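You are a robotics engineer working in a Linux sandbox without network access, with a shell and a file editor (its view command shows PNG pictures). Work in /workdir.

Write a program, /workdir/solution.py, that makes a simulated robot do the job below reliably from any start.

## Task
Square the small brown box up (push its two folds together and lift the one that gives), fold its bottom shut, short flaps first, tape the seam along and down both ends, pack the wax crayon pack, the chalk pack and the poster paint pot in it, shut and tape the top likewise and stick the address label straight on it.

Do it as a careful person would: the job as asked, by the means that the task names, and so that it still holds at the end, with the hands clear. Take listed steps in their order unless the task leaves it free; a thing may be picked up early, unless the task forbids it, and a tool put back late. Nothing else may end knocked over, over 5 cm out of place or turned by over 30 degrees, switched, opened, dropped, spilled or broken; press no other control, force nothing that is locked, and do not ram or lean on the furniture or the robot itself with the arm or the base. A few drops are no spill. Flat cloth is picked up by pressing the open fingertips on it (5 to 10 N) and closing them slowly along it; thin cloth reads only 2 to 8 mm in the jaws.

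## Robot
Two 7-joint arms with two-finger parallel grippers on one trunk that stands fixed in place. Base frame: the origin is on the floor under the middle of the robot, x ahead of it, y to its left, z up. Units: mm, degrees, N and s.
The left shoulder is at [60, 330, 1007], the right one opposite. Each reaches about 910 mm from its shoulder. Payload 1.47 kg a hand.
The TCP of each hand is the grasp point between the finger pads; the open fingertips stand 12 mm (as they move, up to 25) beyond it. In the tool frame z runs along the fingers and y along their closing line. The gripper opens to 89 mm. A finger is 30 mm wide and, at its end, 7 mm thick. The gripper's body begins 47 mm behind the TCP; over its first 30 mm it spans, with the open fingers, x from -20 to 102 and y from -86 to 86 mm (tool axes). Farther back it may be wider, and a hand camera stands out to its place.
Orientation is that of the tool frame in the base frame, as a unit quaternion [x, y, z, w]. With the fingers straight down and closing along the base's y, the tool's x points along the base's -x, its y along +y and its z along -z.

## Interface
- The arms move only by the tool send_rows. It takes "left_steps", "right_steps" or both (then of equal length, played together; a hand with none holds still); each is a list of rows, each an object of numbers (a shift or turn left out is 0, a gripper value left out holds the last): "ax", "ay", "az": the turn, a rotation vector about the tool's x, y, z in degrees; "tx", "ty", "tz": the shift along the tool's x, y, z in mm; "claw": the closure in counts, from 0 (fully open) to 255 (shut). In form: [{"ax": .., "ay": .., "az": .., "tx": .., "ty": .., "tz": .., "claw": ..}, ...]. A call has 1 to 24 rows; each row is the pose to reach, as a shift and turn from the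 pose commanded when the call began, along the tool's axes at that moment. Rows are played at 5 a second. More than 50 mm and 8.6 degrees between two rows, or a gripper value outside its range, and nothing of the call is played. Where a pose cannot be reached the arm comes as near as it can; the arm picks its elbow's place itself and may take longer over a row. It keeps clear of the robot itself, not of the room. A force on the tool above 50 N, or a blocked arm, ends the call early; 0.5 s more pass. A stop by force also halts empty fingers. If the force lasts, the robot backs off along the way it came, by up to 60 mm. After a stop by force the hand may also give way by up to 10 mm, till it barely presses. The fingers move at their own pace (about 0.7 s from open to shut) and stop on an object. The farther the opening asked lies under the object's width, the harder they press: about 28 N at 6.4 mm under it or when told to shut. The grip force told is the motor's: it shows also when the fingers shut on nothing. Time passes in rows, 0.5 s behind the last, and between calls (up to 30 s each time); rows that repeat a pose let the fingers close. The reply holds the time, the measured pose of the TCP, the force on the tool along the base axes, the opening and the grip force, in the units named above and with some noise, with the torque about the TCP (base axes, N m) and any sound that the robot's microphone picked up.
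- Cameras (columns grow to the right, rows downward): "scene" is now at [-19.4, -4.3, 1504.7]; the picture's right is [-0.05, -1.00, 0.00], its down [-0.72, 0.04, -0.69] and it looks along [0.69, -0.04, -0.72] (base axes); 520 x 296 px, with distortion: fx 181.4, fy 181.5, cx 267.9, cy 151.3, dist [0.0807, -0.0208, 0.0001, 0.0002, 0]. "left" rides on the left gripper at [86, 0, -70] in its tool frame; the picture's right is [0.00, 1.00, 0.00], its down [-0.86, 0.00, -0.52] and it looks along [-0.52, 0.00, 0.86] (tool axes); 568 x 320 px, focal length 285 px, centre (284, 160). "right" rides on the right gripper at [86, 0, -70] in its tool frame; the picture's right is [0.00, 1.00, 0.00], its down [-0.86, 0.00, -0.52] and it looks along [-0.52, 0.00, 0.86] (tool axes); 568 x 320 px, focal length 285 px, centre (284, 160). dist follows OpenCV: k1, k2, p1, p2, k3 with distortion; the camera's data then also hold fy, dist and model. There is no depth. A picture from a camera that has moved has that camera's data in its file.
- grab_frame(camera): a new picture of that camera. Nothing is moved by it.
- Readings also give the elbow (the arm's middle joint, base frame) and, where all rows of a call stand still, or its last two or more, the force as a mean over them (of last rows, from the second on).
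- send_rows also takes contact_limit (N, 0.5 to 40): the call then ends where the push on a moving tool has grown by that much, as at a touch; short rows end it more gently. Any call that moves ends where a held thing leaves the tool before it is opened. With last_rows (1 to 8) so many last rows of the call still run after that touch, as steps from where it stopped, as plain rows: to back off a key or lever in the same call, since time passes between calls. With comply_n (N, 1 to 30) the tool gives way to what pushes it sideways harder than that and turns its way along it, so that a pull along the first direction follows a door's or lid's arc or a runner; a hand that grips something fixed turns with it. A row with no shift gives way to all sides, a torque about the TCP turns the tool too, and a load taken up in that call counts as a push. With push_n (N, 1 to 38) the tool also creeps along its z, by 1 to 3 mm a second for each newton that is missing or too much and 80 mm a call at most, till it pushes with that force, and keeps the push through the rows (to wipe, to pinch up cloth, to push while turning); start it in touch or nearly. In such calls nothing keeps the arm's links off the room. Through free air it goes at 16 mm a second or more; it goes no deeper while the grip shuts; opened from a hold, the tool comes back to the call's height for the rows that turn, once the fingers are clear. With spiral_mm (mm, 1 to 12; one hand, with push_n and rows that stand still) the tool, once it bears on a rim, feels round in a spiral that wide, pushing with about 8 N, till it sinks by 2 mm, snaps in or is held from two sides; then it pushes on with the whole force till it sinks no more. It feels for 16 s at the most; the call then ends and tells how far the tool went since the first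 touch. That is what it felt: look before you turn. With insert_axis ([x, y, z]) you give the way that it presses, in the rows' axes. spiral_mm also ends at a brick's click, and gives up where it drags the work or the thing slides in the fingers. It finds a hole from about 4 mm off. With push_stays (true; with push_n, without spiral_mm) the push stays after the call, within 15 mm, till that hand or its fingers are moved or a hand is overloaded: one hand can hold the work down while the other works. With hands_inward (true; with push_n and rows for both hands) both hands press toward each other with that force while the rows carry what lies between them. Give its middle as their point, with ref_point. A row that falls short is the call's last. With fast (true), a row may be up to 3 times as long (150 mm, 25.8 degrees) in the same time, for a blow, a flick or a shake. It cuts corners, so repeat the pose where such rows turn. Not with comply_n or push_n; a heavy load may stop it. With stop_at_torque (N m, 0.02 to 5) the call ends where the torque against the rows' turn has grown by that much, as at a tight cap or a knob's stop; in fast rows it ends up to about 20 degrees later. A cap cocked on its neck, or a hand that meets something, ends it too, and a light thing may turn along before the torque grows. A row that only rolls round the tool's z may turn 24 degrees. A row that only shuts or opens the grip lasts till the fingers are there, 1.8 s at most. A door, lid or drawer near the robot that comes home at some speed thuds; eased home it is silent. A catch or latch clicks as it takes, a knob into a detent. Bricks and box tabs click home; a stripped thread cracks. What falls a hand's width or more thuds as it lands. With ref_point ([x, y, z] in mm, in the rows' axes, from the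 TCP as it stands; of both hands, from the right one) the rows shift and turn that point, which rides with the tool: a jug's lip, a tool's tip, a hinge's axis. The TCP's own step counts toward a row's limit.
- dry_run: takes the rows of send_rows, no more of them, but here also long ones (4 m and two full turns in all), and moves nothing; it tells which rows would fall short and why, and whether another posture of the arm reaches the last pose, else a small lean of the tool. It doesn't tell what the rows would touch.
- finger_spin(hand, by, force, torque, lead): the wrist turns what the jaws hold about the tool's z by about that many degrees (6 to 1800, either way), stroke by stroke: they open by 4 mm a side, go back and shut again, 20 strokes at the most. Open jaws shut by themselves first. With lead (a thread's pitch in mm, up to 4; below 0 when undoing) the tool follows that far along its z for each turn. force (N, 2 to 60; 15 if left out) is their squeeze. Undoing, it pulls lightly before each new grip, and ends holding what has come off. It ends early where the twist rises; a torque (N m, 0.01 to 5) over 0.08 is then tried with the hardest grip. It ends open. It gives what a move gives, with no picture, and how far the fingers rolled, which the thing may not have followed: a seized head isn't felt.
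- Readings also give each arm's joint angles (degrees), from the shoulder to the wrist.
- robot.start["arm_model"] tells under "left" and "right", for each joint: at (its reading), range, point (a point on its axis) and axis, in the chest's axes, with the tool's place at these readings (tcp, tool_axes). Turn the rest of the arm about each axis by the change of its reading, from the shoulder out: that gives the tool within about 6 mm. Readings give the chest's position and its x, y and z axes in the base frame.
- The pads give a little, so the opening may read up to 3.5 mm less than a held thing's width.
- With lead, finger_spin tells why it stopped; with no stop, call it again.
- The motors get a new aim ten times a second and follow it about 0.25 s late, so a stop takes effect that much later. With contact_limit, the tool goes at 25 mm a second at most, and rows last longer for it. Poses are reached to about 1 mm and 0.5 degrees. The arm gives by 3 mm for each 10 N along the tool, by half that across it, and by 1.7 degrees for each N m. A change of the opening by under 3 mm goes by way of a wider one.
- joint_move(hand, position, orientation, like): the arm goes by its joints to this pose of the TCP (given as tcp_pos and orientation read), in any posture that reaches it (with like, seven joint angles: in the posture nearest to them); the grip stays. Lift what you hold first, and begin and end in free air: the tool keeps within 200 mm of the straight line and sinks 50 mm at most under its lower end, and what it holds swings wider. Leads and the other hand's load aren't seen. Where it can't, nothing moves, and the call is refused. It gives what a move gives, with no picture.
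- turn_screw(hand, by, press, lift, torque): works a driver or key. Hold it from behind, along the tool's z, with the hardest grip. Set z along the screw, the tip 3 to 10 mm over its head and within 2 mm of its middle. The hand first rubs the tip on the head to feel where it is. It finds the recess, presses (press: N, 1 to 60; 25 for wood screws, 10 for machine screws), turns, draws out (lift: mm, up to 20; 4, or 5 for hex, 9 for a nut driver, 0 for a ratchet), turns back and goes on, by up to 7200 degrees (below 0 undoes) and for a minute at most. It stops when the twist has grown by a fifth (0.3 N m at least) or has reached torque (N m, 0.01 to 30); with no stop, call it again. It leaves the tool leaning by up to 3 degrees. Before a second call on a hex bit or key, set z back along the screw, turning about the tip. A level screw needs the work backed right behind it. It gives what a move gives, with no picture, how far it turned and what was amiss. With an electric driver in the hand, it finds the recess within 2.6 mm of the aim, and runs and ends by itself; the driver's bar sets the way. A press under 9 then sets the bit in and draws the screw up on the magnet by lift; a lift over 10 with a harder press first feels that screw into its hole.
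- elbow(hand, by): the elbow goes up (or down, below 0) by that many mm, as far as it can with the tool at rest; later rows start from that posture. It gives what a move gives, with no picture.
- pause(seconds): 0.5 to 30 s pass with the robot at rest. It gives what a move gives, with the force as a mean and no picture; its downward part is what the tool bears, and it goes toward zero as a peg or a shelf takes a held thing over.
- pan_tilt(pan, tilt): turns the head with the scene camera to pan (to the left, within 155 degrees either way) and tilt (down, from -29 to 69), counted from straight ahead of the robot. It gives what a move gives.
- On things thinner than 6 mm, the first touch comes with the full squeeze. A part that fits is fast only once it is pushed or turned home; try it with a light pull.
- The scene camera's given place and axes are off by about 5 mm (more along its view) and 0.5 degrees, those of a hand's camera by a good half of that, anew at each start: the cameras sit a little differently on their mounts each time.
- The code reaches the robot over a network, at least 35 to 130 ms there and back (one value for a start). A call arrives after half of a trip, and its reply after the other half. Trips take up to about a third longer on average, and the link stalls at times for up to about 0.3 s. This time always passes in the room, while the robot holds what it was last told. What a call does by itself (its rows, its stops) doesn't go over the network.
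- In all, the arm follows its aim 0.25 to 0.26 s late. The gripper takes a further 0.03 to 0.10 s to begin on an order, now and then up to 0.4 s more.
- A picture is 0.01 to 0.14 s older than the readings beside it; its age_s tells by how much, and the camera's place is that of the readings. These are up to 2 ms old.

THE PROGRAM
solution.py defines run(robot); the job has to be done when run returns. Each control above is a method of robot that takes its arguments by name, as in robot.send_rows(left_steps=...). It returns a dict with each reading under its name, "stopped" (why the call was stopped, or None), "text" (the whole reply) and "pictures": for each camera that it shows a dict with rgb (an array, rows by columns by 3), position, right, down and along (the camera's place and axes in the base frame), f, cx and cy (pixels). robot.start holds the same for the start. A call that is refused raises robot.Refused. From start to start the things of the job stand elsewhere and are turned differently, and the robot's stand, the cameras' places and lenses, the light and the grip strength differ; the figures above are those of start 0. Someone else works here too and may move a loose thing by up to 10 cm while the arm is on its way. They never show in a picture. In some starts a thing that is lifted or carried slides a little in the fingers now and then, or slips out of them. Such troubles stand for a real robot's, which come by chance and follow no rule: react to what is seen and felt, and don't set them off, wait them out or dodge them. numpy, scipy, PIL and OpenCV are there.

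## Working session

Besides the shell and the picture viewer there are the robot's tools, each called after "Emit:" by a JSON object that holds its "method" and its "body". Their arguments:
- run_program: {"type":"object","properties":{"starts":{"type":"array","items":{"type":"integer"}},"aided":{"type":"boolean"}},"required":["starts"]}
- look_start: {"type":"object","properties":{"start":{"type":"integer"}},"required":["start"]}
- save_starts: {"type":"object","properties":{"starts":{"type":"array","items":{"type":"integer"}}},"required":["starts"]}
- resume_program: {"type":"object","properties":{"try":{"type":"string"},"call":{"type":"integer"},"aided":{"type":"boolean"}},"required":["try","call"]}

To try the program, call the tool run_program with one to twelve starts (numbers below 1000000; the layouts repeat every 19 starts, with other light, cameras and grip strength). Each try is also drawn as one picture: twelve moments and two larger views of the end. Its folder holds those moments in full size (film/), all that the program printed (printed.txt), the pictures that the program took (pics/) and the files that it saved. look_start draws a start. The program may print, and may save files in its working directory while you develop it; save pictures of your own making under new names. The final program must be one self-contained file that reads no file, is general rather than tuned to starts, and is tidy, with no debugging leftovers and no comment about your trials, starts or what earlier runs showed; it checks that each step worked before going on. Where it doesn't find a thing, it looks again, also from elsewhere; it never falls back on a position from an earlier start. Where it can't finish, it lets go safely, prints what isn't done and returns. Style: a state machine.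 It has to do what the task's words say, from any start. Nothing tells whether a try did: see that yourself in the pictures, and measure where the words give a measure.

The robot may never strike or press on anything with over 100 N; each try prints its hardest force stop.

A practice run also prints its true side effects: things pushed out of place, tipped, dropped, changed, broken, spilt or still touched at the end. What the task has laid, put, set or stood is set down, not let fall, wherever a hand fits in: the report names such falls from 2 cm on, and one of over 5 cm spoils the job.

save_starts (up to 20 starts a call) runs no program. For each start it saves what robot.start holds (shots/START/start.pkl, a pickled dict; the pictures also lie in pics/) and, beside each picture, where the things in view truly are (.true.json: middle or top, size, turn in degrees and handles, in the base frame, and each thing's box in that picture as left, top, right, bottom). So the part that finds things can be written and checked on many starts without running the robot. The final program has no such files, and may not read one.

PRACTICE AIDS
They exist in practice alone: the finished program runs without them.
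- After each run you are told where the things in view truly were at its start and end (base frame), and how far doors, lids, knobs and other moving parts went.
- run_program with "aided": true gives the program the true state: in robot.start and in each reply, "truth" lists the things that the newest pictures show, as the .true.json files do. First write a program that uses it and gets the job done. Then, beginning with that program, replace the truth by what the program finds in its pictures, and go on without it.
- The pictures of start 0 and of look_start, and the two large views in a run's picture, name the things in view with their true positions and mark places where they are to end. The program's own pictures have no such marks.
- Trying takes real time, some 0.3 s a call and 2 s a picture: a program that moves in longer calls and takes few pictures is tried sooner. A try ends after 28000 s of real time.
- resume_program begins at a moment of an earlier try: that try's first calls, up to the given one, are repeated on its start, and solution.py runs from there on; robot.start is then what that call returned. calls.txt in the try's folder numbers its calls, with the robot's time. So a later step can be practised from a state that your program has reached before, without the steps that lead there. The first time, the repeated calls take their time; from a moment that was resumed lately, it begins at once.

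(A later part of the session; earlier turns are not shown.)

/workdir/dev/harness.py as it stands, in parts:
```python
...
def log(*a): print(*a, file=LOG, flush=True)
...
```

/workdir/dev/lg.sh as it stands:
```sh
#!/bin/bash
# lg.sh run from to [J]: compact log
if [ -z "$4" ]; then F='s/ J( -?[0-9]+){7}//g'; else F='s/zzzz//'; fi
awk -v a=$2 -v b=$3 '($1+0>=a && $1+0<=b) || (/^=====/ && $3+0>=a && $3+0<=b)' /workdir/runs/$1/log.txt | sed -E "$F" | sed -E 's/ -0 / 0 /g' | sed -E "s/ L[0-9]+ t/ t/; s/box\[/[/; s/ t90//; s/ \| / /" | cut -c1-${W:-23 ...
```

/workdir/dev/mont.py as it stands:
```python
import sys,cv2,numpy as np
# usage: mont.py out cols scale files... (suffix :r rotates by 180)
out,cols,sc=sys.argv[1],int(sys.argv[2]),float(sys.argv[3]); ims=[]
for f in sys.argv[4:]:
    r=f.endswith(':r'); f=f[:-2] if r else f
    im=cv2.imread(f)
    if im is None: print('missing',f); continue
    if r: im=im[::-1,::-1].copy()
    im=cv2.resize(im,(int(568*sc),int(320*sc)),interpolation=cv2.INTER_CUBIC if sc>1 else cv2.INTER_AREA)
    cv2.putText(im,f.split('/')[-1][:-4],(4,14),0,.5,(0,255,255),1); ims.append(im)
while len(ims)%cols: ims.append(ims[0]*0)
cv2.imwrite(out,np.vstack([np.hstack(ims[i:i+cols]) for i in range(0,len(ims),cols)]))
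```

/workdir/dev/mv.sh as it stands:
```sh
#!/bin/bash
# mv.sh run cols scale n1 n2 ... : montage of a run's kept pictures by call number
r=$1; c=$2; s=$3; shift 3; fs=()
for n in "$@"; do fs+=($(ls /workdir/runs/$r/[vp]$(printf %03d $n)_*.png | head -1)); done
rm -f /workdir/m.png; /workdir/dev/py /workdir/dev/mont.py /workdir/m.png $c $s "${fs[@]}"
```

```bash
cd /workdir && W=200 dev/lg.sh 069_start115 222 240 | cut -c1-120; grep -n "^247\|^ *247" runs/069_start115/calls.txt | cut -c1-400; cat runs/069_start115/mem_244_set_down.txt | tr -d '\n' | grep -o "'plan'.*'stack'" | sed 's/  */ /g' | cut -c1-900; dev/mv.sh 069_start115 2 1 235 240 262 267
```

```text
222 t520 |l 612 -26 810 F -1 0 0 w71 [676 -196 784] y-37 bt=-9 ft=-10 lt=17
223 t521 |l 612 -28 810 F -1 0 0 w83 [676 -196 784] y-37 bt=-9 ft=-10 lt=17
224 t525 |l 604 -13 1088 F 0 -1 0 w83 [676 -196 784] y-37 bt=-9 ft=-10 lt=17
225 t526 |l 590 332 1060 F 0 0 -1 w83 [676 -196 784] y-37 bt=-9 ft=-10 lt=17
===== find_goods 225
226 t532 |r 564 -350 1051 F 1 0 0 w88 [676 -196 784] y-37 bt=-9 ft=-10 lt=17
227 t533 |r 560 -347 1047 F 0 0 -1 w88 [676 -196 784] y-37 bt=-9 ft=-10 lt=17
228 LOOK v228_find_goods_r [676 -196 784] y-37 bt=-9 ft=-10 lt=17 rw=91
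228 SEE box sup 0.79 628 -255 732 a52.7 shear -0.7 flaps 0 16 -14 -8 err 0.9 0.5 -0.3 0.4 cpu 0.2
229 t534 |l 590 330 1060 F 0 0 0 w83 [676 -196 784] y-37 bt=-9 ft=-10 lt=17 rw=91
230 t535 |l 590 330 1060 F 0 0 1 w83 [676 -196 784] y-37 bt=-9 ft=-10 lt=17 rw=91
231 t539 |r 480 -470 1071 F 0 1 0 w88 [676 -196 784] y-37 bt=-9 ft=-10 lt=17 rw=91
232 t540 |r 480 -470 1070 F 0 1 0 w88 [676 -196 784] y-37 bt=-9 ft=-10 lt=17 rw=91
233 t542 |l 622 120 1096 F 0 1 0 w89 |r 623 -400 1126 F 0 0 1 w88 [676 -196 784] y-37 bt=-9 ft=-10 lt=17 rw=91
234 LOOK v234_find_goods_r [676 -196 784] y-37 bt=-9 ft=-10 lt=17
235 LOOK v235_find_goods_l [676 -196 784] y-37 bt=-9 ft=-10 lt=17
235 SEE wax crayon pack sup 0.92 630 -61 730 a299.9  err 0.2 -0.3 -0.1 cpu 0.0
235 SEE chalk pack sup 1.00 576 50 730 a81.7  err -1.8 0.0 -0.3 cpu 0.0
235 SEE poster paint pot sup 1.00 554 138 730 a-3.0  err 0.3 0.3 0.0 cpu 0.0
236 t544 |l 592 420 1061 F 0 0 -1 w89 [676 -196 784] y-37 bt=-9 ft=-10 lt=17
237 DRY every row is in reach
===== fetch 237
238 t550 |l 602 -15 928 F -1 1 0 w89 [676 -196 784] y-37 bt=-9 ft=-10 lt=17
239 t552 |l 601 -15 867 F 1 0 0 w89 [676 -196 784] y-37 bt=-9 ft=-10 lt=17
240 LOOK v240_fetch_l [676 -196 784] y-37 bt=-9 ft=-10 lt=17
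240 SEE wax crayon pack sup 1.00 631 -61 730 a300.2  err 0.7 0.2 0.2 cpu 0.0
247:247 565.8 s send_rows
'plan': Plan(state='fetch', good=Thing(name='wax crayon pack', foot=array([630.7047, -60.8482, 730. ]), angle=np.float64(300.1825452368781), size=(95, 55, 22)), hand='left', grasp=Pose(p=array([618.1358, -39.2375, 762.0645]), R=array([[ 0.4856, -0.8644, 0.1301], [-0.835 , -0.5028, -0.2237], [ 0.2588, 0. , -0.9659]])), spot=Thing(name='wax crayon pack', foot=array([630.4968, -40. , 730. ]), angle=300, size=(95, 55, 22))), 'stack'
```

View /workdir/m.png

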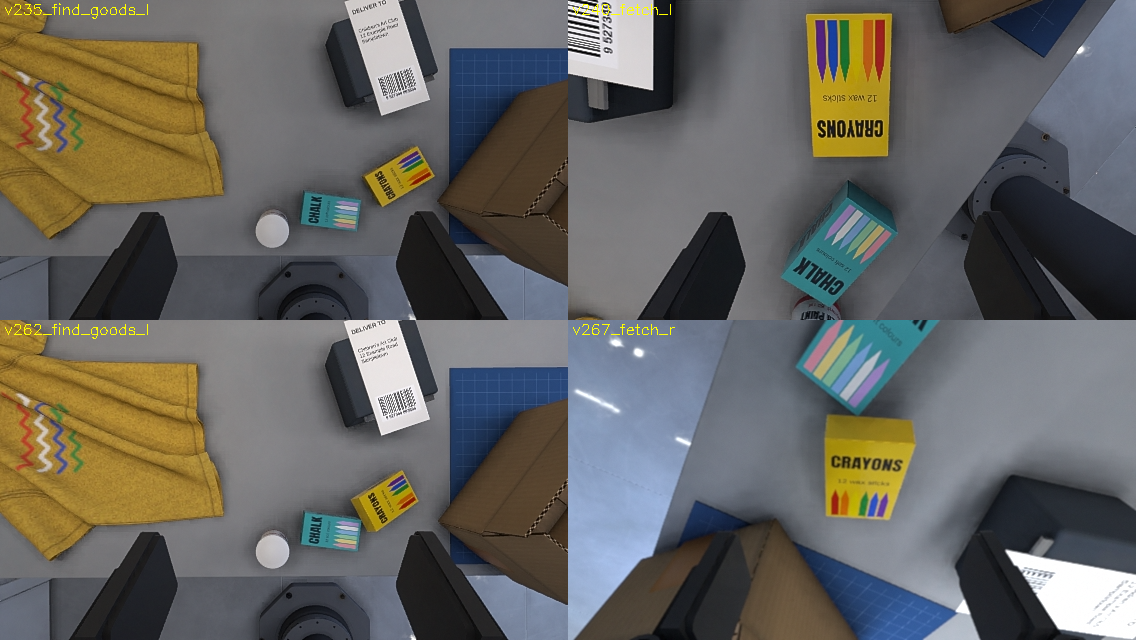

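```bash
cd /workdir && W=110 dev/lg.sh 069_start110 310 368 | grep -v "SEE box\|LOOK" | sed 's/ \[.*bt.*lt=[0-9]*//' | cut -c1-110; ls runs/069_start110 | grep -E '^v3[0-9].*png' | tr '\n' ' '; ls runs/069_start123 | grep -E '^v[23][0-9].*png' | tr '\n' ' '
```

```text
310 t702 |r 480 -470 1070 F -1 0 0 w89 rw=90
311 t704 |l 622 119 1096 F 1 0 0 w88 |r 622 -400 1126 F 0 -1 0 w89 rw=9
313 SEE poster paint pot sup 1.00 708 301 730 a12.2  err -0.5 1.5 0.0 cpu 0.0
314 t707 |l 587 421 1059 F 1 0 0 w88 rw=90
315 DRY every row is in reach
===== fetch 315
316 t710 |l 710 302 895 F 0 0 0 w88 rw=90
317 SEE poster paint pot sup 0.97 708 300 730 a13.8  err -0.4 1.1 0.0 cpu 0.0
318 t712 |l 708 299 843 F -1 0 1 w67 rw=90
319 t714 |l 708 300 805 F 0 0 2 w67 rw=90 TOUCH
===== mind_goods 321
322 t715 |r 622 -401 1126 F 0 1 0 w89 rw=90
323 t717 |r 480 -470 1070 F 0 0 0 w89 rw=90
324 t718 |l 707 299 804 F 1 0 1 w80 rw=90
325 t722 |l 673 300 1090 F 0 0 0 w80 rw=90
326 t724 |l 590 330 1060 F -1 0 0 w80 rw=90
327 t725 |r 481 -470 1070 F 0 -0 0 w89 rw=90
===== find_goods 327
328 t731 |r 558 -290 1047 F 0 1 0 w89 rw=90
329 t732 |r 561 -284 1047 F 1 0 0 w89 rw=90
331 t734 |l 590 330 1059 F 0 0 -1 w80 rw=90
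332 t735 |l 590 330 1060 F -1 0 0 w80 rw=90
333 t739 |r 479 -470 1069 F 0 0 -1 w89 rw=90
334 t740 |r 480 -471 1070 F 0 0 1 w89 rw=90
335 t742 |l 623 120 1094 F 0 0 0 w88 |r 623 -400 1125 F 0 0 1 w89 rw=90
337 SEE poster paint pot sup 1.00 708 245 730 a13.3  err -0.3 1.4 0.0 cpu 0.1
338 t744 |l 588 420 1062 F 0 1 0 w88 rw=90
339 DRY every row is in reach
===== fetch 339
340 t748 |l 708 246 892 F -1 1 1 w88 rw=90
341 SEE poster paint pot sup 0.95 708 245 730 a13.6  err 0.4 0.7 0.0 cpu 0.0
342 t750 |l 708 245 844 F 0 0 0 w68 rw=90
343 t753 |l 709 244 783 F 0 0 0 w68 rw=90
344 t754 |l 709 244 784 F 0 -0 3 w48 rw=90
345 RAISED the left hand lost its load t756.4 ['710 245 897', '622 -400 1125'] stopped in row 7 (left hand): t
===== mind_goods 347
348 t757 |r 622 -400 1125 F 1 1 0 w89 rw=90
349 t759 |r 480 -470 1070 F -1 -1 0 w89 rw=90
350 t760 |l 710 245 897 F 0 0 0 w12 rw=90
351 t763 |l 670 251 1090 F -1 0 0 w12 rw=90
352 t764 |l 590 330 1060 F 0 0 -1 w12 rw=90
353 t765 |r 480 -470 1070 F 0 0 0 w89 rw=90
===== find_goods 353
354 t771 |r 559 -290 1048 F 0 -0 0 w89 rw=90
355 t772 |r 562 -285 1046 F 0 0 0 w89 rw=90
357 t774 |l 591 329 1059 F 0 0 0 w12 rw=90
358 t775 |l 590 330 1060 F 0 1 1 w12 rw=90
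359 t779 |r 480 -469 1070 F -1 0 0 w89 rw=90
360 t780 |r 480 -471 1070 F -1 0 0 w89 rw=90
361 t782 |l 621 119 1095 F 0 0 -1 w89 |r 623 -398 1125 F 0 0 0 w89 rw=9
363 SEE poster paint pot sup 0.80 726 249 730 a12.8  err 2.1 0.5 0.0 cpu 0.0
364 t784 |l 592 420 1060 F -1 0 -0 w89 rw=90
365 DRY every row is in reach
===== fetch 365
366 t788 |l 726 251 894 F -1 0 0 w89 rw=90
367 SEE poster paint pot sup 0.55 736 248 730 a35.7  err 11.6 -1.4 0.0 BIG cpu 0.1
367 SEE poster paint pot sup 0.47 712 232 730 a58.7  err -12.0 -17.2 0.0 BIG cpu 0.1
v304_find_goods_r.png v306_find_goods_r.png v312_find_goods_r.png v313_find_goods_l.png v317_fetch_l.png v320_fetch_l.png v321_fetch_r.png v330_find_goods_r.png v336_find_goods_r.png v337_find_goods_l.png v341_fetch_l.png v346_fetch_l.png v347_fetch_r.png v356_find_goods_r.png v362_find_goods_r.png v363_find_goods_l.png v367_fetch_l.png v368_fetch_l.png v369_fetch_r.png v378_find_goods_r.png v384_find_goods_r.png v385_find_goods_l.png v389_fetch_l.png v390_fetch_l.png v391_fetch_r.png v207_find_goods_r.png v213_find_goods_r.png v214_find_goods_l.png v219_fetch_l.png v234_find_goods_r.png v240_find_goods_r.png v241_find_goods_l.png v246_fetch_r.png v259_find_goods_r.png v261_find_goods_r.png v267_find_goods_r.png v268_find_goods_l.png v273_fetch_r.png v286_find_goods_r.png v288_find_goods_r.png v294_find_goods_r.png v295_find_goods_l.png v299_fetch_l.png v314_find_goods_r.png v320_find_goods_r.png v321_find_goods_l.png v326_fetch_r.png v327_fetch_l.png v328_fetch_r.png v336_find_goods_r.png v338_find_goods_r.png v344_find_goods_r.png v345_find_goods_l.png v349_fetch_r.png v350_fetch_l.png v351_fetch_r.png v359_find_goods_r.png v361_find_goods_r.png v367_find_goods_r.png v368_find_goods_l.png v373_fetch_r.png v374_fetch_l.png v375_fetch_r.png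 v383_find_goods_r.png v385_find_goods_r.png v391_find_goods_r.png v392_find_goods_l.png v396_fetch_r.png 
```

```bash
cd /workdir && dev/py dev/mont.py m.png 3 1 runs/069_start110/v317_fetch_l.png runs/069_start110/v320_fetch_l.png runs/069_start110/v363_find_goods_l.png runs/069_start110/v367_fetch_l.png runs/069_start123/v321_find_goods_l.png runs/069_start123/v326_fetch_r.png
```

```text
(no output)
```

View /workdir/m.png

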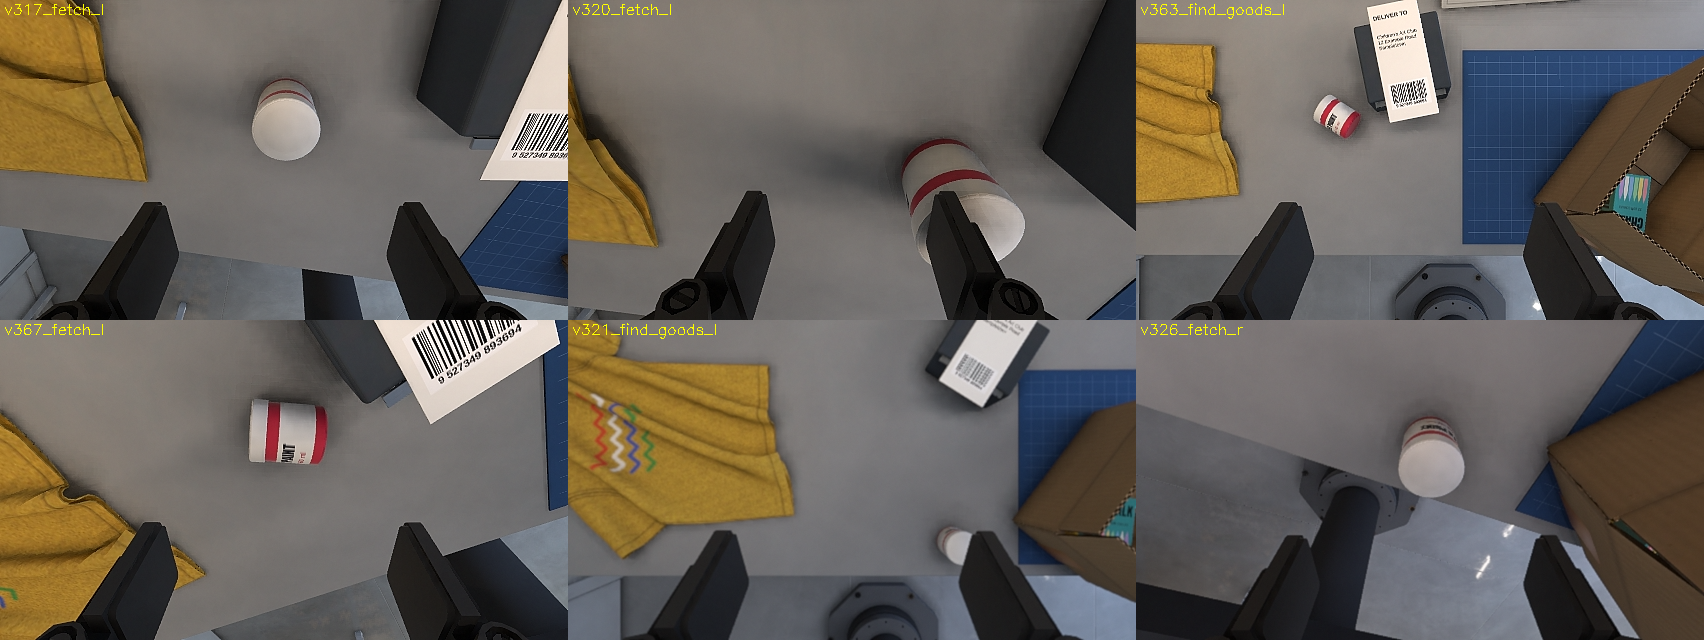

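```bash
cd /workdir && f(){ W=200 dev/lg.sh $1 $2 $3 $4 | grep -v "SEE box\|LOOK" | sed -E 's/ \[[^]]*\] y.*//' | cut -c1-${C:-170}; }; f 069_start106 447 453 J; grep -m1 "RAISED joint" runs/069_start106/log.txt | cut -c1-500; f 069_start108 576 581 J; echo; C=120 f 069_start118 244 251; grep "SEE wax" runs/069_start118/log.txt | sed -n 1,12p | cut -c1-80
```

```text
447 t984 |l 748 50 959 F 0 0 -0 w89 J 20 35 5 81 -14 34 20
448 SEE address label sup 0.83 782 44 805 a-12.8  err -2.1 1.1 0.2 cpu 0.0
449 t986 |l 590 331 1057 F 0 0 0 w89 J -1 10 1 90 0 80 0
450 t987 |l 590 329 1060 F 0 -0 0 w89 J -1 10 1 89 0 81 0
451 t992 |l 619 172 979 F 0 0 0 w89 J 12 36 18 133 27 -83 75
451 RAISED joint_move was refused: it found no way there; nothing moved t992.4 ['619 172 979', '561 -349 1044'] None ['snap']
===== mind_label 453
451 RAISED joint_move was refused: it found no way there; nothing moved t992.4 ['619 172 979', '561 -349 1044'] None ['snap']
576 t1298 |r 708 -377 935 F 0 -1 0 w89 J -7 45 -9 58 28 85 80
579 t1300 |r 585 -319 1046 F -1 -1 0 w89 J 17 9 -17 94 3 77 123
580 t1303 |l 590 329 1058 F 1 1 0 w89 J -60 51 99 86 -50 99 32
580 RAISED joint_move was refused: it found no way there; nothing moved t1302.9 ['590 329 1058', '585 -318 1048'] None ['snap']

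244 t568 |l 589 421 1060 F 0 0 0 w89
245 DRY every row is in reach
===== fetch 245
246 t577 |l 568 186 941 F 0 0 0 w89
247 t580 |l 556 53 870 F 1 0 1 w89
248 SEE wax crayon pack sup 0.99 555 51 730 a25.5  err 0.2 -1.5 -0.5 cpu 0.0
249 t582 |l 556 53 820 F 0 1 1 w75
250 t585 |l 554 52 768 F -1 0 2 w75
23 SEE wax crayon pack sup 0.78 556 54 730 a26.5  err 0.8 1.5 0.5 cpu 0.5
23 SEE wax crayon pack sup 0.52 562 40 730 a25.8  err 7.4 -12.6 -0.2 BIG cpu 0.5
243 SEE wax crayon pack sup 0.79 555 54 730 a26.0  err -0.0 0.6 -0.0 cpu 0.0
248 SEE wax crayon pack sup 0.99 555 51 730 a25.5  err 0.2 -1.5 -0.5 cpu 0.0
268 SEE wax crayon pack sup 0.76 560 24 730 a23.9  err 0.2 0.1 -0.1 cpu 0.2
268 SEE wax crayon pack sup 0.47 577 19 730 a23.2  err 17.1 -5.0 -0.8 BIG cpu 0.
273 SEE wax crayon pack sup 0.93 560 23 730 a23.6  err -0.0 -1.3 -0.4 cpu 0.0
295 SEE wax crayon pack sup 0.92 556 140 730 a120.3  err -1.1 0.2 0.3 cpu 0.0
300 SEE wax crayon pack sup 1.00 558 140 730 a119.8  err 1.0 -0.1 -0.2 cpu 0.0
```

```bash
cd /workdir && ls runs/069_start108 | grep check_tape | grep png | tr '\n' ' '; dev/py dev/t3.py 069_start108; dev/py dev/mont.py m.png 2 1 $(ls runs/069_start108/v1[56]*check_tape*.png | head -4)
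```

```text
v155_check_tape_l.png v156_check_tape_r.png v158_check_tape_l.png v159_check_tape_r.png v163_check_tape_l.png v164_check_tape_r.png v245_check_tape_l.png v246_check_tape_r.png v248_check_tape_l.png v249_check_tape_r.png v574_check_tape_l.png v575_check_tape_r.png v577_check_tape_l.png v578_check_tape_r.png v581_check_tape_l.png v582_check_tape_r.png v596_check_tape_l.png v597_check_tape_r.png v599_check_tape_l.png v600_check_tape_r.png 069_start108 xor 0.03 area 0.98 [ 0. -4.] 
069_start108 xor 0.03 area 1.00 [-1.  0.] 
069_start108 xor 0.03 area 1.00 [ 0. -1.] 
    far 1.4@2 1.3@1 1.3@2 1.3@1 top 1.4@1 -0.1 1.5@0 near 1.1@1 1.0@1 1.0@1 0.6@1
    far -0.6 -0.2 1.4@21 2.2@6 top 1.3@-0 -0.1 -0.5 near 0.8@-4 0.1 0.3 0.2
    far 1.4@2 1.4@1 1.3@1 1.4@1 top 1.4@1 1.5@0 1.5@0 near 1.1@0 1.0@0 1.0@1 0.7@0
    far -0.7 -0.1 1.4@20 1.5@6 top -0.2 0.3 0.2 near -0.3 -0.3 -0.3 -0.0
    far nan nan nan nan top 1.3@2 1.3@1 1.5@0 near 1.0@0 1.0@0 0.9@0 0.9@1
    far -0.6 -0.1 1.5@20 3.1@6 top 1.4@-1 1.4@-1 1.4@-1 near 1.4@6 1.4@20 -0.1 -0.6/workdir/dev/t3.py:19: RuntimeWarning: All-NaN slice encountered
  base=np.nanmedian(t[abs(a)>42]); mid=np.nanmedian(t[abs(a)<8]); on=a[t>(base+mid)/2]
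```

View /workdir/m.png

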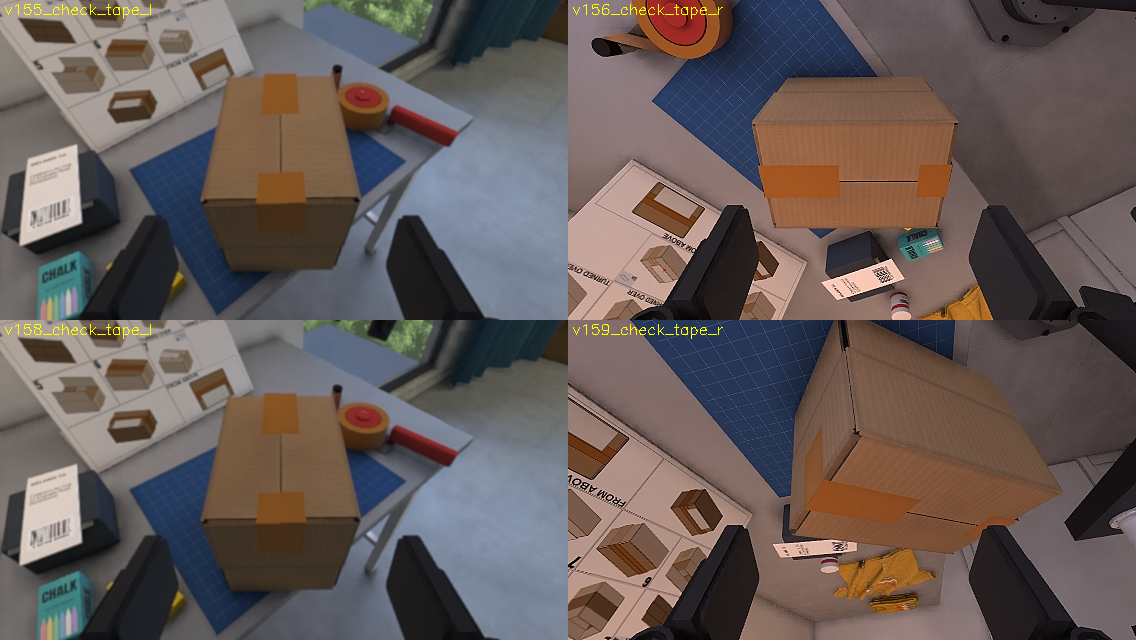

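```bash
cd /workdir && f(){ W=300 dev/lg.sh $1 $2 $3 $4 | grep -v "SEE box\|LOOK" | cut -c1-${C:-170}; }; n=$(grep -m1 "===== tape" runs/069_start108/log.txt | awk '{print $3}'); C=150 f 069_start108 $((n+6)) $((n+18)); echo; n=$(grep -m1 "===== tape" runs/069_start109/log.txt | awk '{print $3}'); C=150 f 069_start109 $((n+6)) $((n+17)); cat dev/harness.py | head -90
```

```text
122 t302 |r 835 -389 1066 F 0 0 -4 w22 |(l F 0 2 19) [596 -286 858] y-39 rw=90
123 t307 |r 760 -327 1116 F 0 1 -4 w22 |(l F 0 1 20) [596 -286 858] y-39 rw=90
124 t309 |r 761 -326 1103 F -1 0 -2 w22 |(l F 0 1 19) [596 -286 858] y-39 rw=90 heard: rip TOUCH
125 t314 |r 677 -257 1103 F 1 0 3 w22 |(l F 0 0 21) [596 -286 858] y-39 rw=90 heard: rip, rip
126 t316 |l 572 -160 943 F 0 0 0 w50 [596 -285 858] y-39 rw=90 STOP stopped in row 2 (left hand): the held thing left the tool; the commanded pose is 
127 t317 |(r F -1 0 -3) [596 -285 858] y-39 rw=90
128 t318 |l 573 -161 965 F 1 0 -1 w50 |(r F 0 0 -3) [596 -285 858] y-39 rw=90
129 t321 |l 653 -145 961 F 0 1 0 w0 [596 -285 858] y-39 rw=90
130 t322 |l 657 -145 940 F 1 0 0 w0 [596 -285 858] y-39 rw=90
131 t324 |l 657 -145 931 F -2 4 20 w0 [596 -285 858] y-39 rw=90
132 t330 |r 570 -169 1107 F 2 0 7 w22 |(l F -4 3 19) [596 -286 858] y-39 rw=90
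133 t333 |r 507 -118 1095 F -2 1 -1 w22 |(l F -2 3 19) [596 -286 858] y-39 rw=90 heard: snap, rip, rip
134 t338 |r 435 -56 1040 F 1 0 -4 w22 |(l F -2 3 20) [596 -286 858] y-39 rw=90

131 t308 |r 805 -409 1065 F 0 0 -4 w22 |(l F -1 1 19) [571 -307 858] y-40
132 t313 |r 735 -348 1111 F 0 0 -4 w22 |(l F -1 1 19) [571 -307 858] y-40
133 t315 |r 734 -349 1100 F 0 0 -2 w22 |(l F 0 1 19) [571 -307 858] y-40 heard: rip TOUCH
134 t320 |r 652 -279 1100 F 1 -2 3 w22 |(l F -1 1 19) [571 -307 858] y-40 heard: rip, rip, rip
135 t322 |l 543 -184 951 F 0 -0 -1 w50 |(r F 1 0 3) [571 -306 858] y-40
136 t325 |l 632 -167 963 F -1 1 1 w0 |(r F 1 0 3) [571 -306 858] y-40 rw=91
137 t326 |l 632 -166 940 F -1 -1 0 w0 |(r F 1 -1 4) [571 -306 858] y-40 rw=91
138 t328 |l 632 -166 932 F -2 2 19 w0 |(r F 1 0 2) [571 -307 858] y-40 rw=91
139 t334 |r 547 -191 1104 F 0 -1 8 w22 |(l F -3 3 19) [571 -307 858] y-40 rw=91 heard: rip, rip, rip
140 t337 |r 486 -137 1093 F -1 2 -2 w22 |(l F -3 3 19) [571 -307 858] y-40 rw=91 heard: rip, rip
141 t342 |r 414 -76 1034 F 0 -0 -5 w22 |(l F -4 3 21) [571 -307 858] y-40 rw=91
142 t347 |r 383 -49 953 F 0 0 -4 w22 |(l F -3 2 20) [571 -307 858] y-40 rw=91


# ================================================================ DEV HARNESS
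import pickle, sys, traceback, time
from numpy import array
np.set_printoptions(precision=1, suppress=True, linewidth=200)
LOG = open("log.txt", "w")
class Dev: calls = CALL0; looks = 0; state = ""; job = None; truth = {}
def log(*a): print(*a, file=LOG, flush=True)
def ints(v): return " ".join("%.0f" % a for a in v)
def where():
    f = sys._getframe()
    while f and not (f.f_code.co_name == Dev.state and "self" in f.f_locals): f = f.f_back
    return f.f_lineno if f else 0
def brief(T):
    o = []
    t = T.get("small brown box")
    if t: o.append(f"box[{ints(t['centre'])}] y{t['yaw']:.0f} t{t['tilt']}")
    for n, t in sorted(T.items()):
        if "now" in t and ("flap" in n and abs(t["now"]) > (0.5 if Dev.state == "turn_over" else 2.5) and not ("flaps" not in Dev.state and abs(t["now"] - 90) < 1.5) or n.endswith("right wall")): o.append("".join(w[0] for w in n.split()[3:5]) + "=%.0f" % t["now"])
    return " ".join(o)
def things_of(r):
    t = r.get("truth") or []
    if isinstance(t, dict): t = t.get("things", t)
    return {a["name"]: a for a in t}
_call = Arms.call
def call(self, control, **kw):
    try: r = _call(self, control, **kw)
    except Trouble as e:
        Dev.calls += "refused" not in str(e); log(Dev.calls, "RAISED", e, "t%.1f" % self.readings["clock"], [ints(self.pose(h).p) for h in HANDS], self.readings["stopped"], self.heard[-2:]); raise
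    Dev.calls += 1
    if control == "dry_run": log(Dev.calls, "DRY", r["text"][:130]); return r
    if control == "grab_frame": return r
    hs = [h for h in HANDS if h + "_steps" in kw or kw.get("hand") == h]
    extra = [l[:200] for l in r["text"].split("\n") if "heard" in l or "out of reach" in l]
    if r["stopped"]: extra.append("TOUCH" if "as much as" in r["stopped"] else "STOP " + r["stopped"][:120])
    log(Dev.calls, "L%d" % where(), "t%.0f" % r["clock"], *[f"|{h[0]} {ints(self.pose(h).p)} F {ints(self.force(h))} w{self.opening(h):.0f} J {ints(r[h + '_joint angles'])}" for h in hs],
        *[f"|({h[0]} F {ints(self.force(h))})" for h in HANDS if h not in hs and norm(self.force(h)) > 2.5], "|", brief(things_of(r)), *extra)
    if Dev.state == "tape" and Dev.job.gun_grasp: log("      roller s%.1f h%.1f" % Dev.job.roller_place(), "F %.1f %.1f" % (self.force("right") @ Dev.job.box.along, self.force("right")[2]))
    if PEEK[0] == Dev.state and Dev.calls >= int(PEEK[2]):
        for h in PEEK[1].split(","):
            cv2.imwrite("p%03d_%s.png" % (Dev.calls, h), _call(self, "grab_frame", camera=h)["pictures"][h]["rgb"][:, :, ::-1]); Dev.calls += 1
    return r
Arms.call = call
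def picture(arms, hand):
    r = arms.call("grab_frame", camera=hand); p = r["pictures"][hand]; T = things_of(r)
    name = "v%03d_%s_%s" % (Dev.calls, Dev.state, hand[0])
    cv2.imwrite(name + ".png", p["rgb"][:, :, ::-1])
    pickle.dump(dict(cam={k: v for k, v in p.items() if k != "rgb"}, hand=hand, truth=T, line=where(), memory=memory(Dev.job),
                     readings={k: v for k, v in arms.readings.items() if k.startswith(HANDS)}), open(name + ".pkl", "wb"))
    log(Dev.calls, "LOOK", name, brief(T)); Dev.truth = {**Dev.truth, **T}
    return p
Arms.picture = keep = picture
def memory(job):
    with np.printoptions(precision=4, floatmode="maxprec", threshold=10**6):
        return repr(dict(job={k: v for k, v in job.__dict__.items() if k not in ("arms", "eyes")}, mounts=job.eyes.mounts, carrying=job.arms.carrying))
def error(fit):
    T = Dev.truth; pre = "small brown box"
    t = T.get({"box": pre, "tape gun": "red tape gun"}.get(fit.name, fit.name))
    if t is None: return ""
    c = np.array(t["centre"])
    if isinstance(fit, (Tube, Box)):
        th = ([T[pre + n]["now"] for n in (" right wall", " left wall") if pre + n in T] + [fit.opened if isinstance(fit, Tube) else 90])[0]
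    if isinstance(fit, Tube): d = [*(fit.fold - c + 112 * heading(t["yaw"]))[:2], wrap(fit.angle - t["yaw"] - 90), fit.opened - th]
    elif isinstance(fit, Box):
        s = 1 if fit.bottom_up else -1; a = t["yaw"] + 90; e = fit.foot - c - s * HALF_WIDTH * heading(a + s * (th - 90))
        d = [e @ fit.along, e @ fit.across, wrap(fit.angle - a), fit.shear - s * (th - 90)]
    elif isinstance(fit, Gun): d = [*(fit.roller - c - turn(Z, t["yaw"]) @ [143.5, -50, 0])[:2], wrap(fit.angle - t["yaw"])]
    else: d = [*(fit.foot - c)[:2], 0 if fit.name == POT else wrap(fit.angle - t["yaw"] - 90, 180)]
    return "err " + " ".join("%.1f" % v for v in d) + (" BIG" if np.abs(d).max() > 4 else "")
_best = Eyes.best_fit
def best_fit(self, views, guess, extent):
    t0 = time.process_time(); s, fit = _best(self, views, guess, extent)
    more = "shear %.1f flaps %s" % (fit.shear, ints(fit.flaps.values())) if isinstance(fit, Box) else "opened %.0f" % fit.opened if isinstance(fit, Tube) else ""
    log(Dev.calls, "SEE", fit.name, "sup %.2f" % s, ints(fit.middle), "a%.1f" % fit.angle, more, error(fit), "cpu %.1f" % (time.process_time() - t0))
    return s, fit
Eyes.best_fit = best_fit
class Halt(Exception): pass
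def wrap_state(name):
    method = getattr(Job, name)
    def wrapped(self):
        if name == STOP[0]:
            STOP[1] -= 1
            if STOP[1] <= 0: raise Halt()
        Dev.state = name; log("=====", name, Dev.calls)
        open("mem_%03d_%s.txt" % (Dev.calls, name), "w").write(memory(self))
        try: return method(self)
        except Trouble as e:
            log("!!!!! TROUBLE", Dev.calls, [f.lineno for f in traceback.extract_tb(sys.exc_info()[2]) if f.name == name], e); print("@%d" % Dev.calls, end=" ")
            for h in HANDS:
```

```bash
cd /workdir && awk '/^122 /,/^136 /' runs/069_start108/log.txt | sed -E 's/ J( -?[0-9]+){7}//g' | cut -c1-260; echo; grep -h -A3 "left the tool" runs/06[5-9]*/log.txt | grep -c roller; for r in runs/06[0-9]*; do awk -v r=$r '/^=====/{s=$2} /left the tool/{print r, s, $1, $2}' $r/log.txt; done | head -40
```

```text
122 L1353 t302 |r 835 -389 1066 F -0 0 -4 w22 |(l F -0 2 19) | box[596 -286 858] y-39 t90 rw=90
      roller s-122.6 h16.2 F 0.3 -4.2
123 L1353 t307 |r 760 -327 1116 F 0 1 -4 w22 |(l F 0 1 20) | box[596 -286 858] y-39 t90 rw=90
      roller s-107.7 h19.8 F 0.6 -4.1
124 L1354 t309 |r 761 -326 1103 F -1 -0 -2 w22 |(l F 0 1 19) | box[596 -286 858] y-39 t90 rw=90 heard: rip TOUCH
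      roller s-106.6 h7.2 F 0.4 -1.5
125 L1356 t314 |r 677 -257 1103 F 1 -0 3 w22 |(l F -0 0 21) | box[596 -286 858] y-39 t90 rw=90 heard: rip, rip
      roller s-1.7 h11.5 F -0.5 3.2
126 L1360 t316 |l 572 -160 943 F -0 0 -0 w50 | box[596 -285 858] y-39 t90 rw=90 STOP stopped in row 2 (left hand): the held thing left the tool; the commanded pose is now the measured one
      roller s-0.3 h11.7 F 0.1 -1.7
127 L1360 t317 |(r F -1 0 -3) | box[596 -285 858] y-39 t90 rw=90
      roller s-1.4 h11.8 F 0.5 -2.8
128 L1360 t318 |l 573 -161 965 F 1 0 -1 w50 |(r F -0 0 -3) | box[596 -285 858] y-39 t90 rw=90
      roller s-1.7 h11.8 F 0.5 -3.4
129 L1361 t321 |l 653 -145 961 F 0 1 0 w0 | box[596 -285 858] y-39 t90 rw=90
      roller s-1.8 h11.7 F -0.1 -2.4
130 L1362 t322 |l 657 -145 940 F 1 -0 0 w0 | box[596 -285 858] y-39 t90 rw=90
      roller s-1.1 h11.8 F -1.5 -1.0
131 L1363 t324 |l 657 -145 931 F -2 4 20 w0 | box[596 -285 858] y-39 t90 rw=90
      roller s-1.0 h11.8 F 0.7 -2.0
132 L1365 t330 |r 570 -169 1107 F 2 0 7 w22 |(l F -4 3 19) | box[596 -286 858] y-39 t90 rw=90
      roller s59.7 h11.5 F -1.2 6.9
133 L1365 t333 |r 507 -118 1095 F -2 1 -1 w22 |(l F -2 3 19) | box[596 -286 858] y-39 t90 rw=90 heard: snap, rip, rip
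      roller s114.0 h5.8 F 1.9 -0.6
134 L1366 t338 |r 435 -56 1040 F 1 0 -4 w22 |(l F -2 3 20) | box[596 -286 858] y-39 t90 rw=90
      roller s118.9 h12.1 F -0.8 -3.6
135 L1366 t343 |r 400 -27 953 F -1 -0 -5 w22 |(l F -2 2 19) | box[596 -286 858] y-39 t90 rw=90
      roller s130.0 h-5.7 F 0.6 -5.0
136 L1367 t345 |r 406 -33 954 F 0 0 -4 w22 |(l F -2 2 19) | box[596 -286 858] y-39 t90 rw=90 heard: rip TOUCH

28
runs/060_start20 tape 158 L1590
runs/061_start26 tape 158 L1595
runs/062_start26 tape 154 L1607
runs/063_start26 tape 155 L1607
runs/064_start100 tape 128 L1179
runs/064_start100 tape 349 L1186
runs/064_start100 stick_label 416 L1480
runs/064_start100 stick_label 421 L1480
runs/064_start100 stick_label 426 L1482
runs/064_start101 fold_long_flaps 90 L1103
runs/064_start101 tape 128 L1186
runs/064_start101 tape 357 L1186
runs/064_start101 stick_label 425 L1480
runs/064_start101 stick_label 430 L1480
runs/064_start101 stick_label 435 L1482
runs/064_start102 fold_long_flaps 95 L1103
runs/064_start103 fold_long_flaps 90 L1103
runs/064_start103 tape 128 L1186
runs/064_start104 fold_long_flaps 82 L1096
runs/064_start96 fold_long_flaps 90 L1103
runs/064_start96 tape 128 L1186
runs/064_start97 fold_long_flaps 85 L1096
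runs/064_start97 fold_long_flaps 91 L1103
runs/064_start97 tape 129 L1186
runs/064_start97 tape 346 L1186
runs/064_start97 stick_label 416 L1480
runs/064_start97 stick_label 421 L1480
runs/064_start97 stick_label 426 L1482
runs/064_start99 fold_long_flaps 90 L1096
runs/064_start99 tape 133 L1186
runs/066_start106 give_up 222 L1731
runs/066_start108 fold_long_flaps 84 L1252
runs/066_start108 give_up 223 L1731
runs/066_start109 hold_flaps 97 L1272
runs/066_start109 give_up 231 L1731
runs/066_start110 give_up 222 L1731
runs/066_start112 hold_flaps 89 L1272
runs/066_start112 give_up 223 L1731
runs/066_start115 give_up 225 L1731
runs/066_start118 give_up 233 L1731awk: fatal: cannot open file `runs/065_start0/log.txt' for reading: No such file or directory
```

```bash
cd /workdir && cat > dev/t4.py <<'EOF'
import sys,re,glob
for f in sorted(sum((glob.glob(f'/workdir/runs/{p}*/log.txt') for p in sys.argv[1:]),[])):
    L=open(f).read().split('\n'); st=None; out=[]
    for i,l in enumerate(L):
        if l.startswith('====='):
            if out: print(f.split('/')[-2][:3],f.split('/')[-2][9:].rjust(3),' '.join(out))
            out=[]; st=l.split()[1]
        m=re.match(r'\s+roller s(\S+) h(\S+) F (\S+) (\S+)',l)
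        if m and st=='tape':
            s,h,fa,fz=map(float,m.groups()); p=L[i-1]
            snd=''.join(w[0].upper() if w[0]=='s' else 'r' for w in re.findall(r'\b(rip|snap)\b',p))
            if 'STOP' in p: out.append('STOP')
            elif '|r ' in p and -112<s<116 and h<15 and len(out)<6: out.append(f'[{s:.0f} h{h:.1f} F{fz:.0f} {snd}]')
EOF
dev/py dev/t4.py 064 069
```

```text
064 100 STOP [-108 h7.6 F-1 r] [-0 h11.8 F3 rrr] [58 h11.4 F6 rrr] [112 h9.9 F3 r]
064 100 [-107 h8.8 F-1 ] [-0 h11.7 F4 rrr] STOP [59 h11.3 F6 rrr] [107 h11.3 F4 r]
064 101 [-107 h8.7 F-2 ] [-0 h11.4 F4 rrr] STOP [58 h10.9 F8 rrr] [107 h11.1 F4 r]
064 101 [-107 h9.3 F-1 r] [-0 h11.6 F4 rrr] STOP [58 h11.3 F8 rrr] [114 h9.0 F2 rr]
064 102 [-108 h7.5 F-1 r] [0 h11.8 F4 rrr] [59 h11.5 F6 rrr] [109 h11.2 F3 rr]
064 103 [-108 h8.5 F-1 ] [0 h11.9 F2 rrrr] STOP [58 h11.7 F7 rrr] [108 h11.2 F4 rr]
064 104 [-108 h11.9 F-2 r] [0 h11.4 F3 rrr] [57 h10.9 F8 rrr] [108 h10.6 F4 rr]
064  96 [-108 h8.8 F-1 ] [0 h12.0 F3 rrr] STOP [58 h11.6 F7 rrr] [107 h11.2 F3 rr]
064  97 [-109 h9.5 F-2 r] [1 h11.6 F1 rrr] STOP [58 h11.3 F7 rrr] [108 h11.1 F4 rr]
064  97 [-107 h10.1 F-2 ] [-0 h11.4 F3 rrrr] STOP [58 h11.1 F6 rrr] [107 h11.0 F2 rr]
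064  99 [-108 h8.4 F-2 ] [-1 h11.6 F2 rrr] STOP [59 h11.5 F6 rrr] [113 h8.1 F1 rr]
069 106 [-107 h9.1 F-4 r] [-1 h11.5 F3 rrr] STOP [58 h11.3 F8 rrr] [107 h11.1 F4 r]
069 106 [-112 h12.8 F-5 ] [-108 h12.2 F-2 ] [-0 h11.8 F3 rrrr] STOP [59 h10.8 F8 rrr] [108 h10.7 F5 rr]
069 108 [-107 h7.2 F-2 r] [-2 h11.5 F3 rr] STOP [60 h11.5 F7 ] [114 h5.8 F-1 Srr]
069 108 [-106 h8.6 F-1 ] [-1 h11.9 F4 rrr] STOP [59 h11.4 F5 rrr] [116 h5.4 F-1 rr]
069 108 [-109 h14.2 F-4 ] [-107 h7.2 F-2 ] [-1 h11.6 F4 rrr] STOP [58 h11.6 F7 rrr] [115 h6.5 F-3 rr]
069 109 [-108 h7.3 F-2 r] [1 h11.9 F3 rrr] [58 h11.4 F8 rrr] [115 h6.6 F-2 rr]
069 109 [-106 h8.4 F-2 ] [-1 h11.7 F2 rrr] STOP [58 h11.2 F7 rrr] [115 h6.9 F-2 rr]
069 110 [-108 h8.4 F-2 r] [-1 h11.7 F4 rrr] STOP [59 h11.4 F7 rrr] [113 h8.7 F2 rr]
069 115 [-107 h8.0 F-3 r] [-1 h11.8 F3 rrr] STOP [59 h11.5 F6 rrr] [116 h6.3 F-1 r]
069 118 [-108 h8.2 F-1 r] [-1 h11.9 F3 rrr] STOP [59 h11.7 F6 rrr] [112 h10.2 F4 rr]
069 118 [-106 h9.6 F-2 r] [-2 h11.7 F5 rrr] STOP [58 h11.3 F8 rrr] [106 h11.1 F5 rr]
069 123 [-108 h9.4 F-2 ] [0 h11.9 F3 rrrr] STOP [57 h11.5 F7 rrr] [106 h11.4 F5 rr]
069 123 [-112 h12.8 F-5 ] [-108 h9.3 F-2 ] [0 h11.8 F4 rrrr] STOP [58 h11.2 F8 rrr] [108 h11.5 F3 rr]
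```

```bash
cd /workdir && sed -n '91,200p' dev/harness.py; cat dev/build.py | head -40; cat dev/mk.sh; wc dev/mock.py
```

```text
                with contextlib.suppress(Trouble): keep(self.arms, h)
            raise
    setattr(Job, name, wrapped)
for name in STATES: wrap_state(name)
def run(robot):
    job = Dev.job = Job(Arms(robot), Eyes())
    if MEMORY:
        m = eval(MEMORY[1]); job.__dict__.update(m["job"]); job.eyes.mounts[:] = m["mounts"]; job.arms.carrying = m["carrying"]; job.state = MEMORY[0]
    try: job.run(); print("END", job.state, Dev.calls)
    except Halt: print("HALT", job.state, Dev.calls)
    except Exception as e:
        tb = traceback.extract_tb(sys.exc_info()[2]); log(traceback.format_exc())
        print("CRASH", Dev.state, "call", Dev.calls, [f.lineno for f in tb if f.name == Dev.state], repr(e)[:200])
        for h in HANDS: keep(job.arms, h)
"""build.py [--truth] [--stop state[:n]] [--resume mem_file] [--final]"""
import sys,glob,re,os
a=sys.argv[1:]; opt=lambda k,d=None: a[a.index(k)+1] if k in a else d
src=''.join(open(f).read() for f in sorted(glob.glob('/workdir/src/[a-d]_*.py')))
if '--final' not in a:
    st=opt('--stop','none').split(':'); mem=None; call=0
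    if opt('--resume'):
        m=re.match(r'mem_(\d+)_(\w+)\.txt',os.path.basename(opt('--resume'))); call=int(m.group(1)); mem=(opt('--state',m.group(2)),open(opt('--resume')).read())
    job=src[src.index('\nclass Job'):]; states=sorted({n for n in re.findall(r'"(\w+)"',src[src.index('HOME = {'):]) if f'    def {n}(self):' in job})
    src+=f"\nSTATES={states}; TRUTH={'--truth' in a}; STOP={[st[0],int(st[1]) if len(st)>1 else 1]}; CALL0={call}; PEEK={opt('--peek','').split(':')}; MEMORY={mem!r}\n"+open('/workdir/dev/harness.py').read()+(open(opt('--extra')).read() if opt('--extra') else '')
open('/workdir/solution.py','w').write(src); compile(src,'solution.py','exec'); print('built',src.count('\n'),'lines')
#!/bin/bash
cd /workdir; (dev/py dev/mock.py $1 > /tmp/m1.txt 2>&1 &  dev/py dev/mock.py $2 > /tmp/m2.txt 2>&1; wait); cat /tmp/m1.txt /tmp/m2.txt | sed -E 's/(tape. r span 63. L[0-9]+|turn_over1 l sv 1[5-9] L[0-9]+|take_label1 l label feeder [0-9] L[0-9]+);? ?//g' | grep -v '^ *$'
 156  622 9579 dev/mock.py
```

```bash
cd /workdir && cat > solution.py <<'EOF'
import cv2
def run(robot):
    print(robot.start["text"][-300:])
    for c in ("left","right","scene"):
        cv2.imwrite(f"q_{c}.png", robot.grab_frame(camera=c)["pictures"][c]["rgb"][:,:,::-1])
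EOF
```

```text
(no output)
```

Emit:
{"method": "resume_program", "body": {"try": "069_start108", "call": 125}}

```text
start 108: the program ran to its end; ended at 315 s after 3 calls; force stops 0; side effects: parcel back bottom is still touched; parcel front bottom is still touched; parcel gun is still touched; picture: runs/070_start108/film.png
truly, at the start (base frame, mm): small brown box middle [660.0, -202.0, 734.0], turned -88.0 degrees; wax crayon pack middle [671.0, -2.0, 741.0], turned 104.0 degrees; small brown box inside top [615.0, -203.0, 810.0], turned -88.0 degrees; chalk pack middle [711.0, 86.0, 748.0], turned -102.0 degrees; poster paint pot middle [874.0, 241.0, 758.0], turned -100.0 degrees; address label middle [845.0, 47.0, 805.0], turned -102.0 degrees; small brown box back bottom flap middle [577.0, -355.0, 743.0], turned to 0.0 degrees (shut 90.0, open 0.0); small brown box front bottom flap middle [571.0, -205.0, 734.0], turned to 0.0 degrees (shut 90.0, open 0.0); small brown box left bottom flap middle [574.0, -170.0, 740.0], turned to 0.0 degrees (shut 90.0, open 0.0); small brown box back wall middle [666.0, -351.0, 743.0], turned to 178.0 degrees (shut 90.0, open 0.0); small brown box left wall middle [659.0, -167.0, 740.0], turned to 2.0 degrees (shut 90.0, open 0.0); small brown box back top flap middle [755.0, -348.0, 743.0], turned to 0.0 degrees (shut 90.0, open 0.0); small brown box front top flap middle [749.0, -198.0, 734.0], turned to 0.0 degrees (shut 90.0, open 0.0); small brown box left top flap middle [743.0, -163.0, 740.0], turned to 0.0 degrees (shut 90.0, open 0.0); red tape gun middle [731.0, -536.0, 759.0], turned 9.0 degrees; label feeder middle [846.0, 46.0, 767.0], turned -102.0 degrees
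truly, at the end (base frame, mm): small brown box middle [596.0, -286.0, 858.0], turned -39.0 degrees; wax crayon pack middle [671.0, -2.0, 741.0], turned 104.0 degrees; small brown box inside top [644.0, -226.0, 903.0], turned -39.0 degrees; chalk pack middle [711.0, 86.0, 748.0], turned -102.0 degrees; poster paint pot middle [874.0, 241.0, 758.0], turned -100.0 degrees; small brown box left bottom flap middle [587.0, -179.0, 905.0], turned to 90.0 degrees (shut 90.0, open 0.0); red tape gun middle [694.0, -259.0, 1060.0], turned 100.0 degrees; small brown box left wall middle [557.0, -155.0, 858.0], turned to 90.3 degrees (shut 90.0, open 0.0); small brown box back bottom flap middle [668.0, -195.0, 909.0], turned to 90.3 degrees (shut 90.0, open 0.0); small brown box front bottom flap middle [620.0, -256.0, 909.0], turned to 90.3 degrees (shut 90.0, open 0.0); small brown box back wall middle [692.0, -166.0, 858.0], turned to 89.7 degrees (shut 90.0, open 0.0); small brown box left top flap middle [557.0, -155.0, 773.0], turned to -0.0 degrees (shut 90.0, open 0.0); small brown box front top flap middle [597.0, -285.0, 770.0], turned to 1.8 degrees (shut 90.0, open 0.0); label feeder middle [846.0, 46.0, 767.0], turned -102.0 degrees
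truly, parts that move: small brown box back bottom flap turns from 90 (shut) to 0 (open) degrees: 0 at the start, -2.1 to 90.3 on the way, 90.3 at the end; small brown box front bottom flap turns from 90 (shut) to 0 (open) degrees: 0 at the start, 0 to 90.3 on the way, 90.3 at the end; small brown box left bottom flap turns from 90 (shut) to 0 (open) degrees: 0 at the start, 0 to 97.9 on the way, 90 at the end; small brown box back wall turns from 90 (shut) to 0 (open) degrees: 178 at the start, 48.2 to 178 on the way, 89.7 at the end; small brown box left wall turns from 90 (shut) to 0 (open) degrees: 2 at the start, 2 to 131.8 on the way, 90.3 at the end; small brown box back top flap turns from 90 (shut) to 0 (open) degrees: 0 at the start, -1.2 to 1.5 on the way, -1.2 at the end; small brown box front top flap turns from 90 (shut) to 0 (open) degrees: 0 at the start, -0.3 to 1.8 on the way, 1.8 at the end; small brown box left top flap turns from 90 (shut) to 0 (open) degrees: 0 at the start, 0 to 0 on the way, -0 at the end
, 15.7, 23.8, 119.3, 118.5, 76.3, 41.7]
right_elbow: [179.6, -383.8, 1274.5]
right joints allow a turn about the tool's z of: [130.0, -210.0]
chest position: [-0.5, 0.2, 1006.8]
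chest axes: [[1.0, 0.0, 0.0005], [0.0, 1.0, -0.0001], [-0.0005, 0.0001, 1.0]]
head pan, tilt: [-4.9, 44.4]
heard: rip, rip
```

```bash
cd /workdir && dev/py dev/build.py && dev/py dev/mont.py m.png 2 1.4 runs/070_start108/q_left.png runs/070_start108/q_right.png
```

```text
built 1844 lines
```

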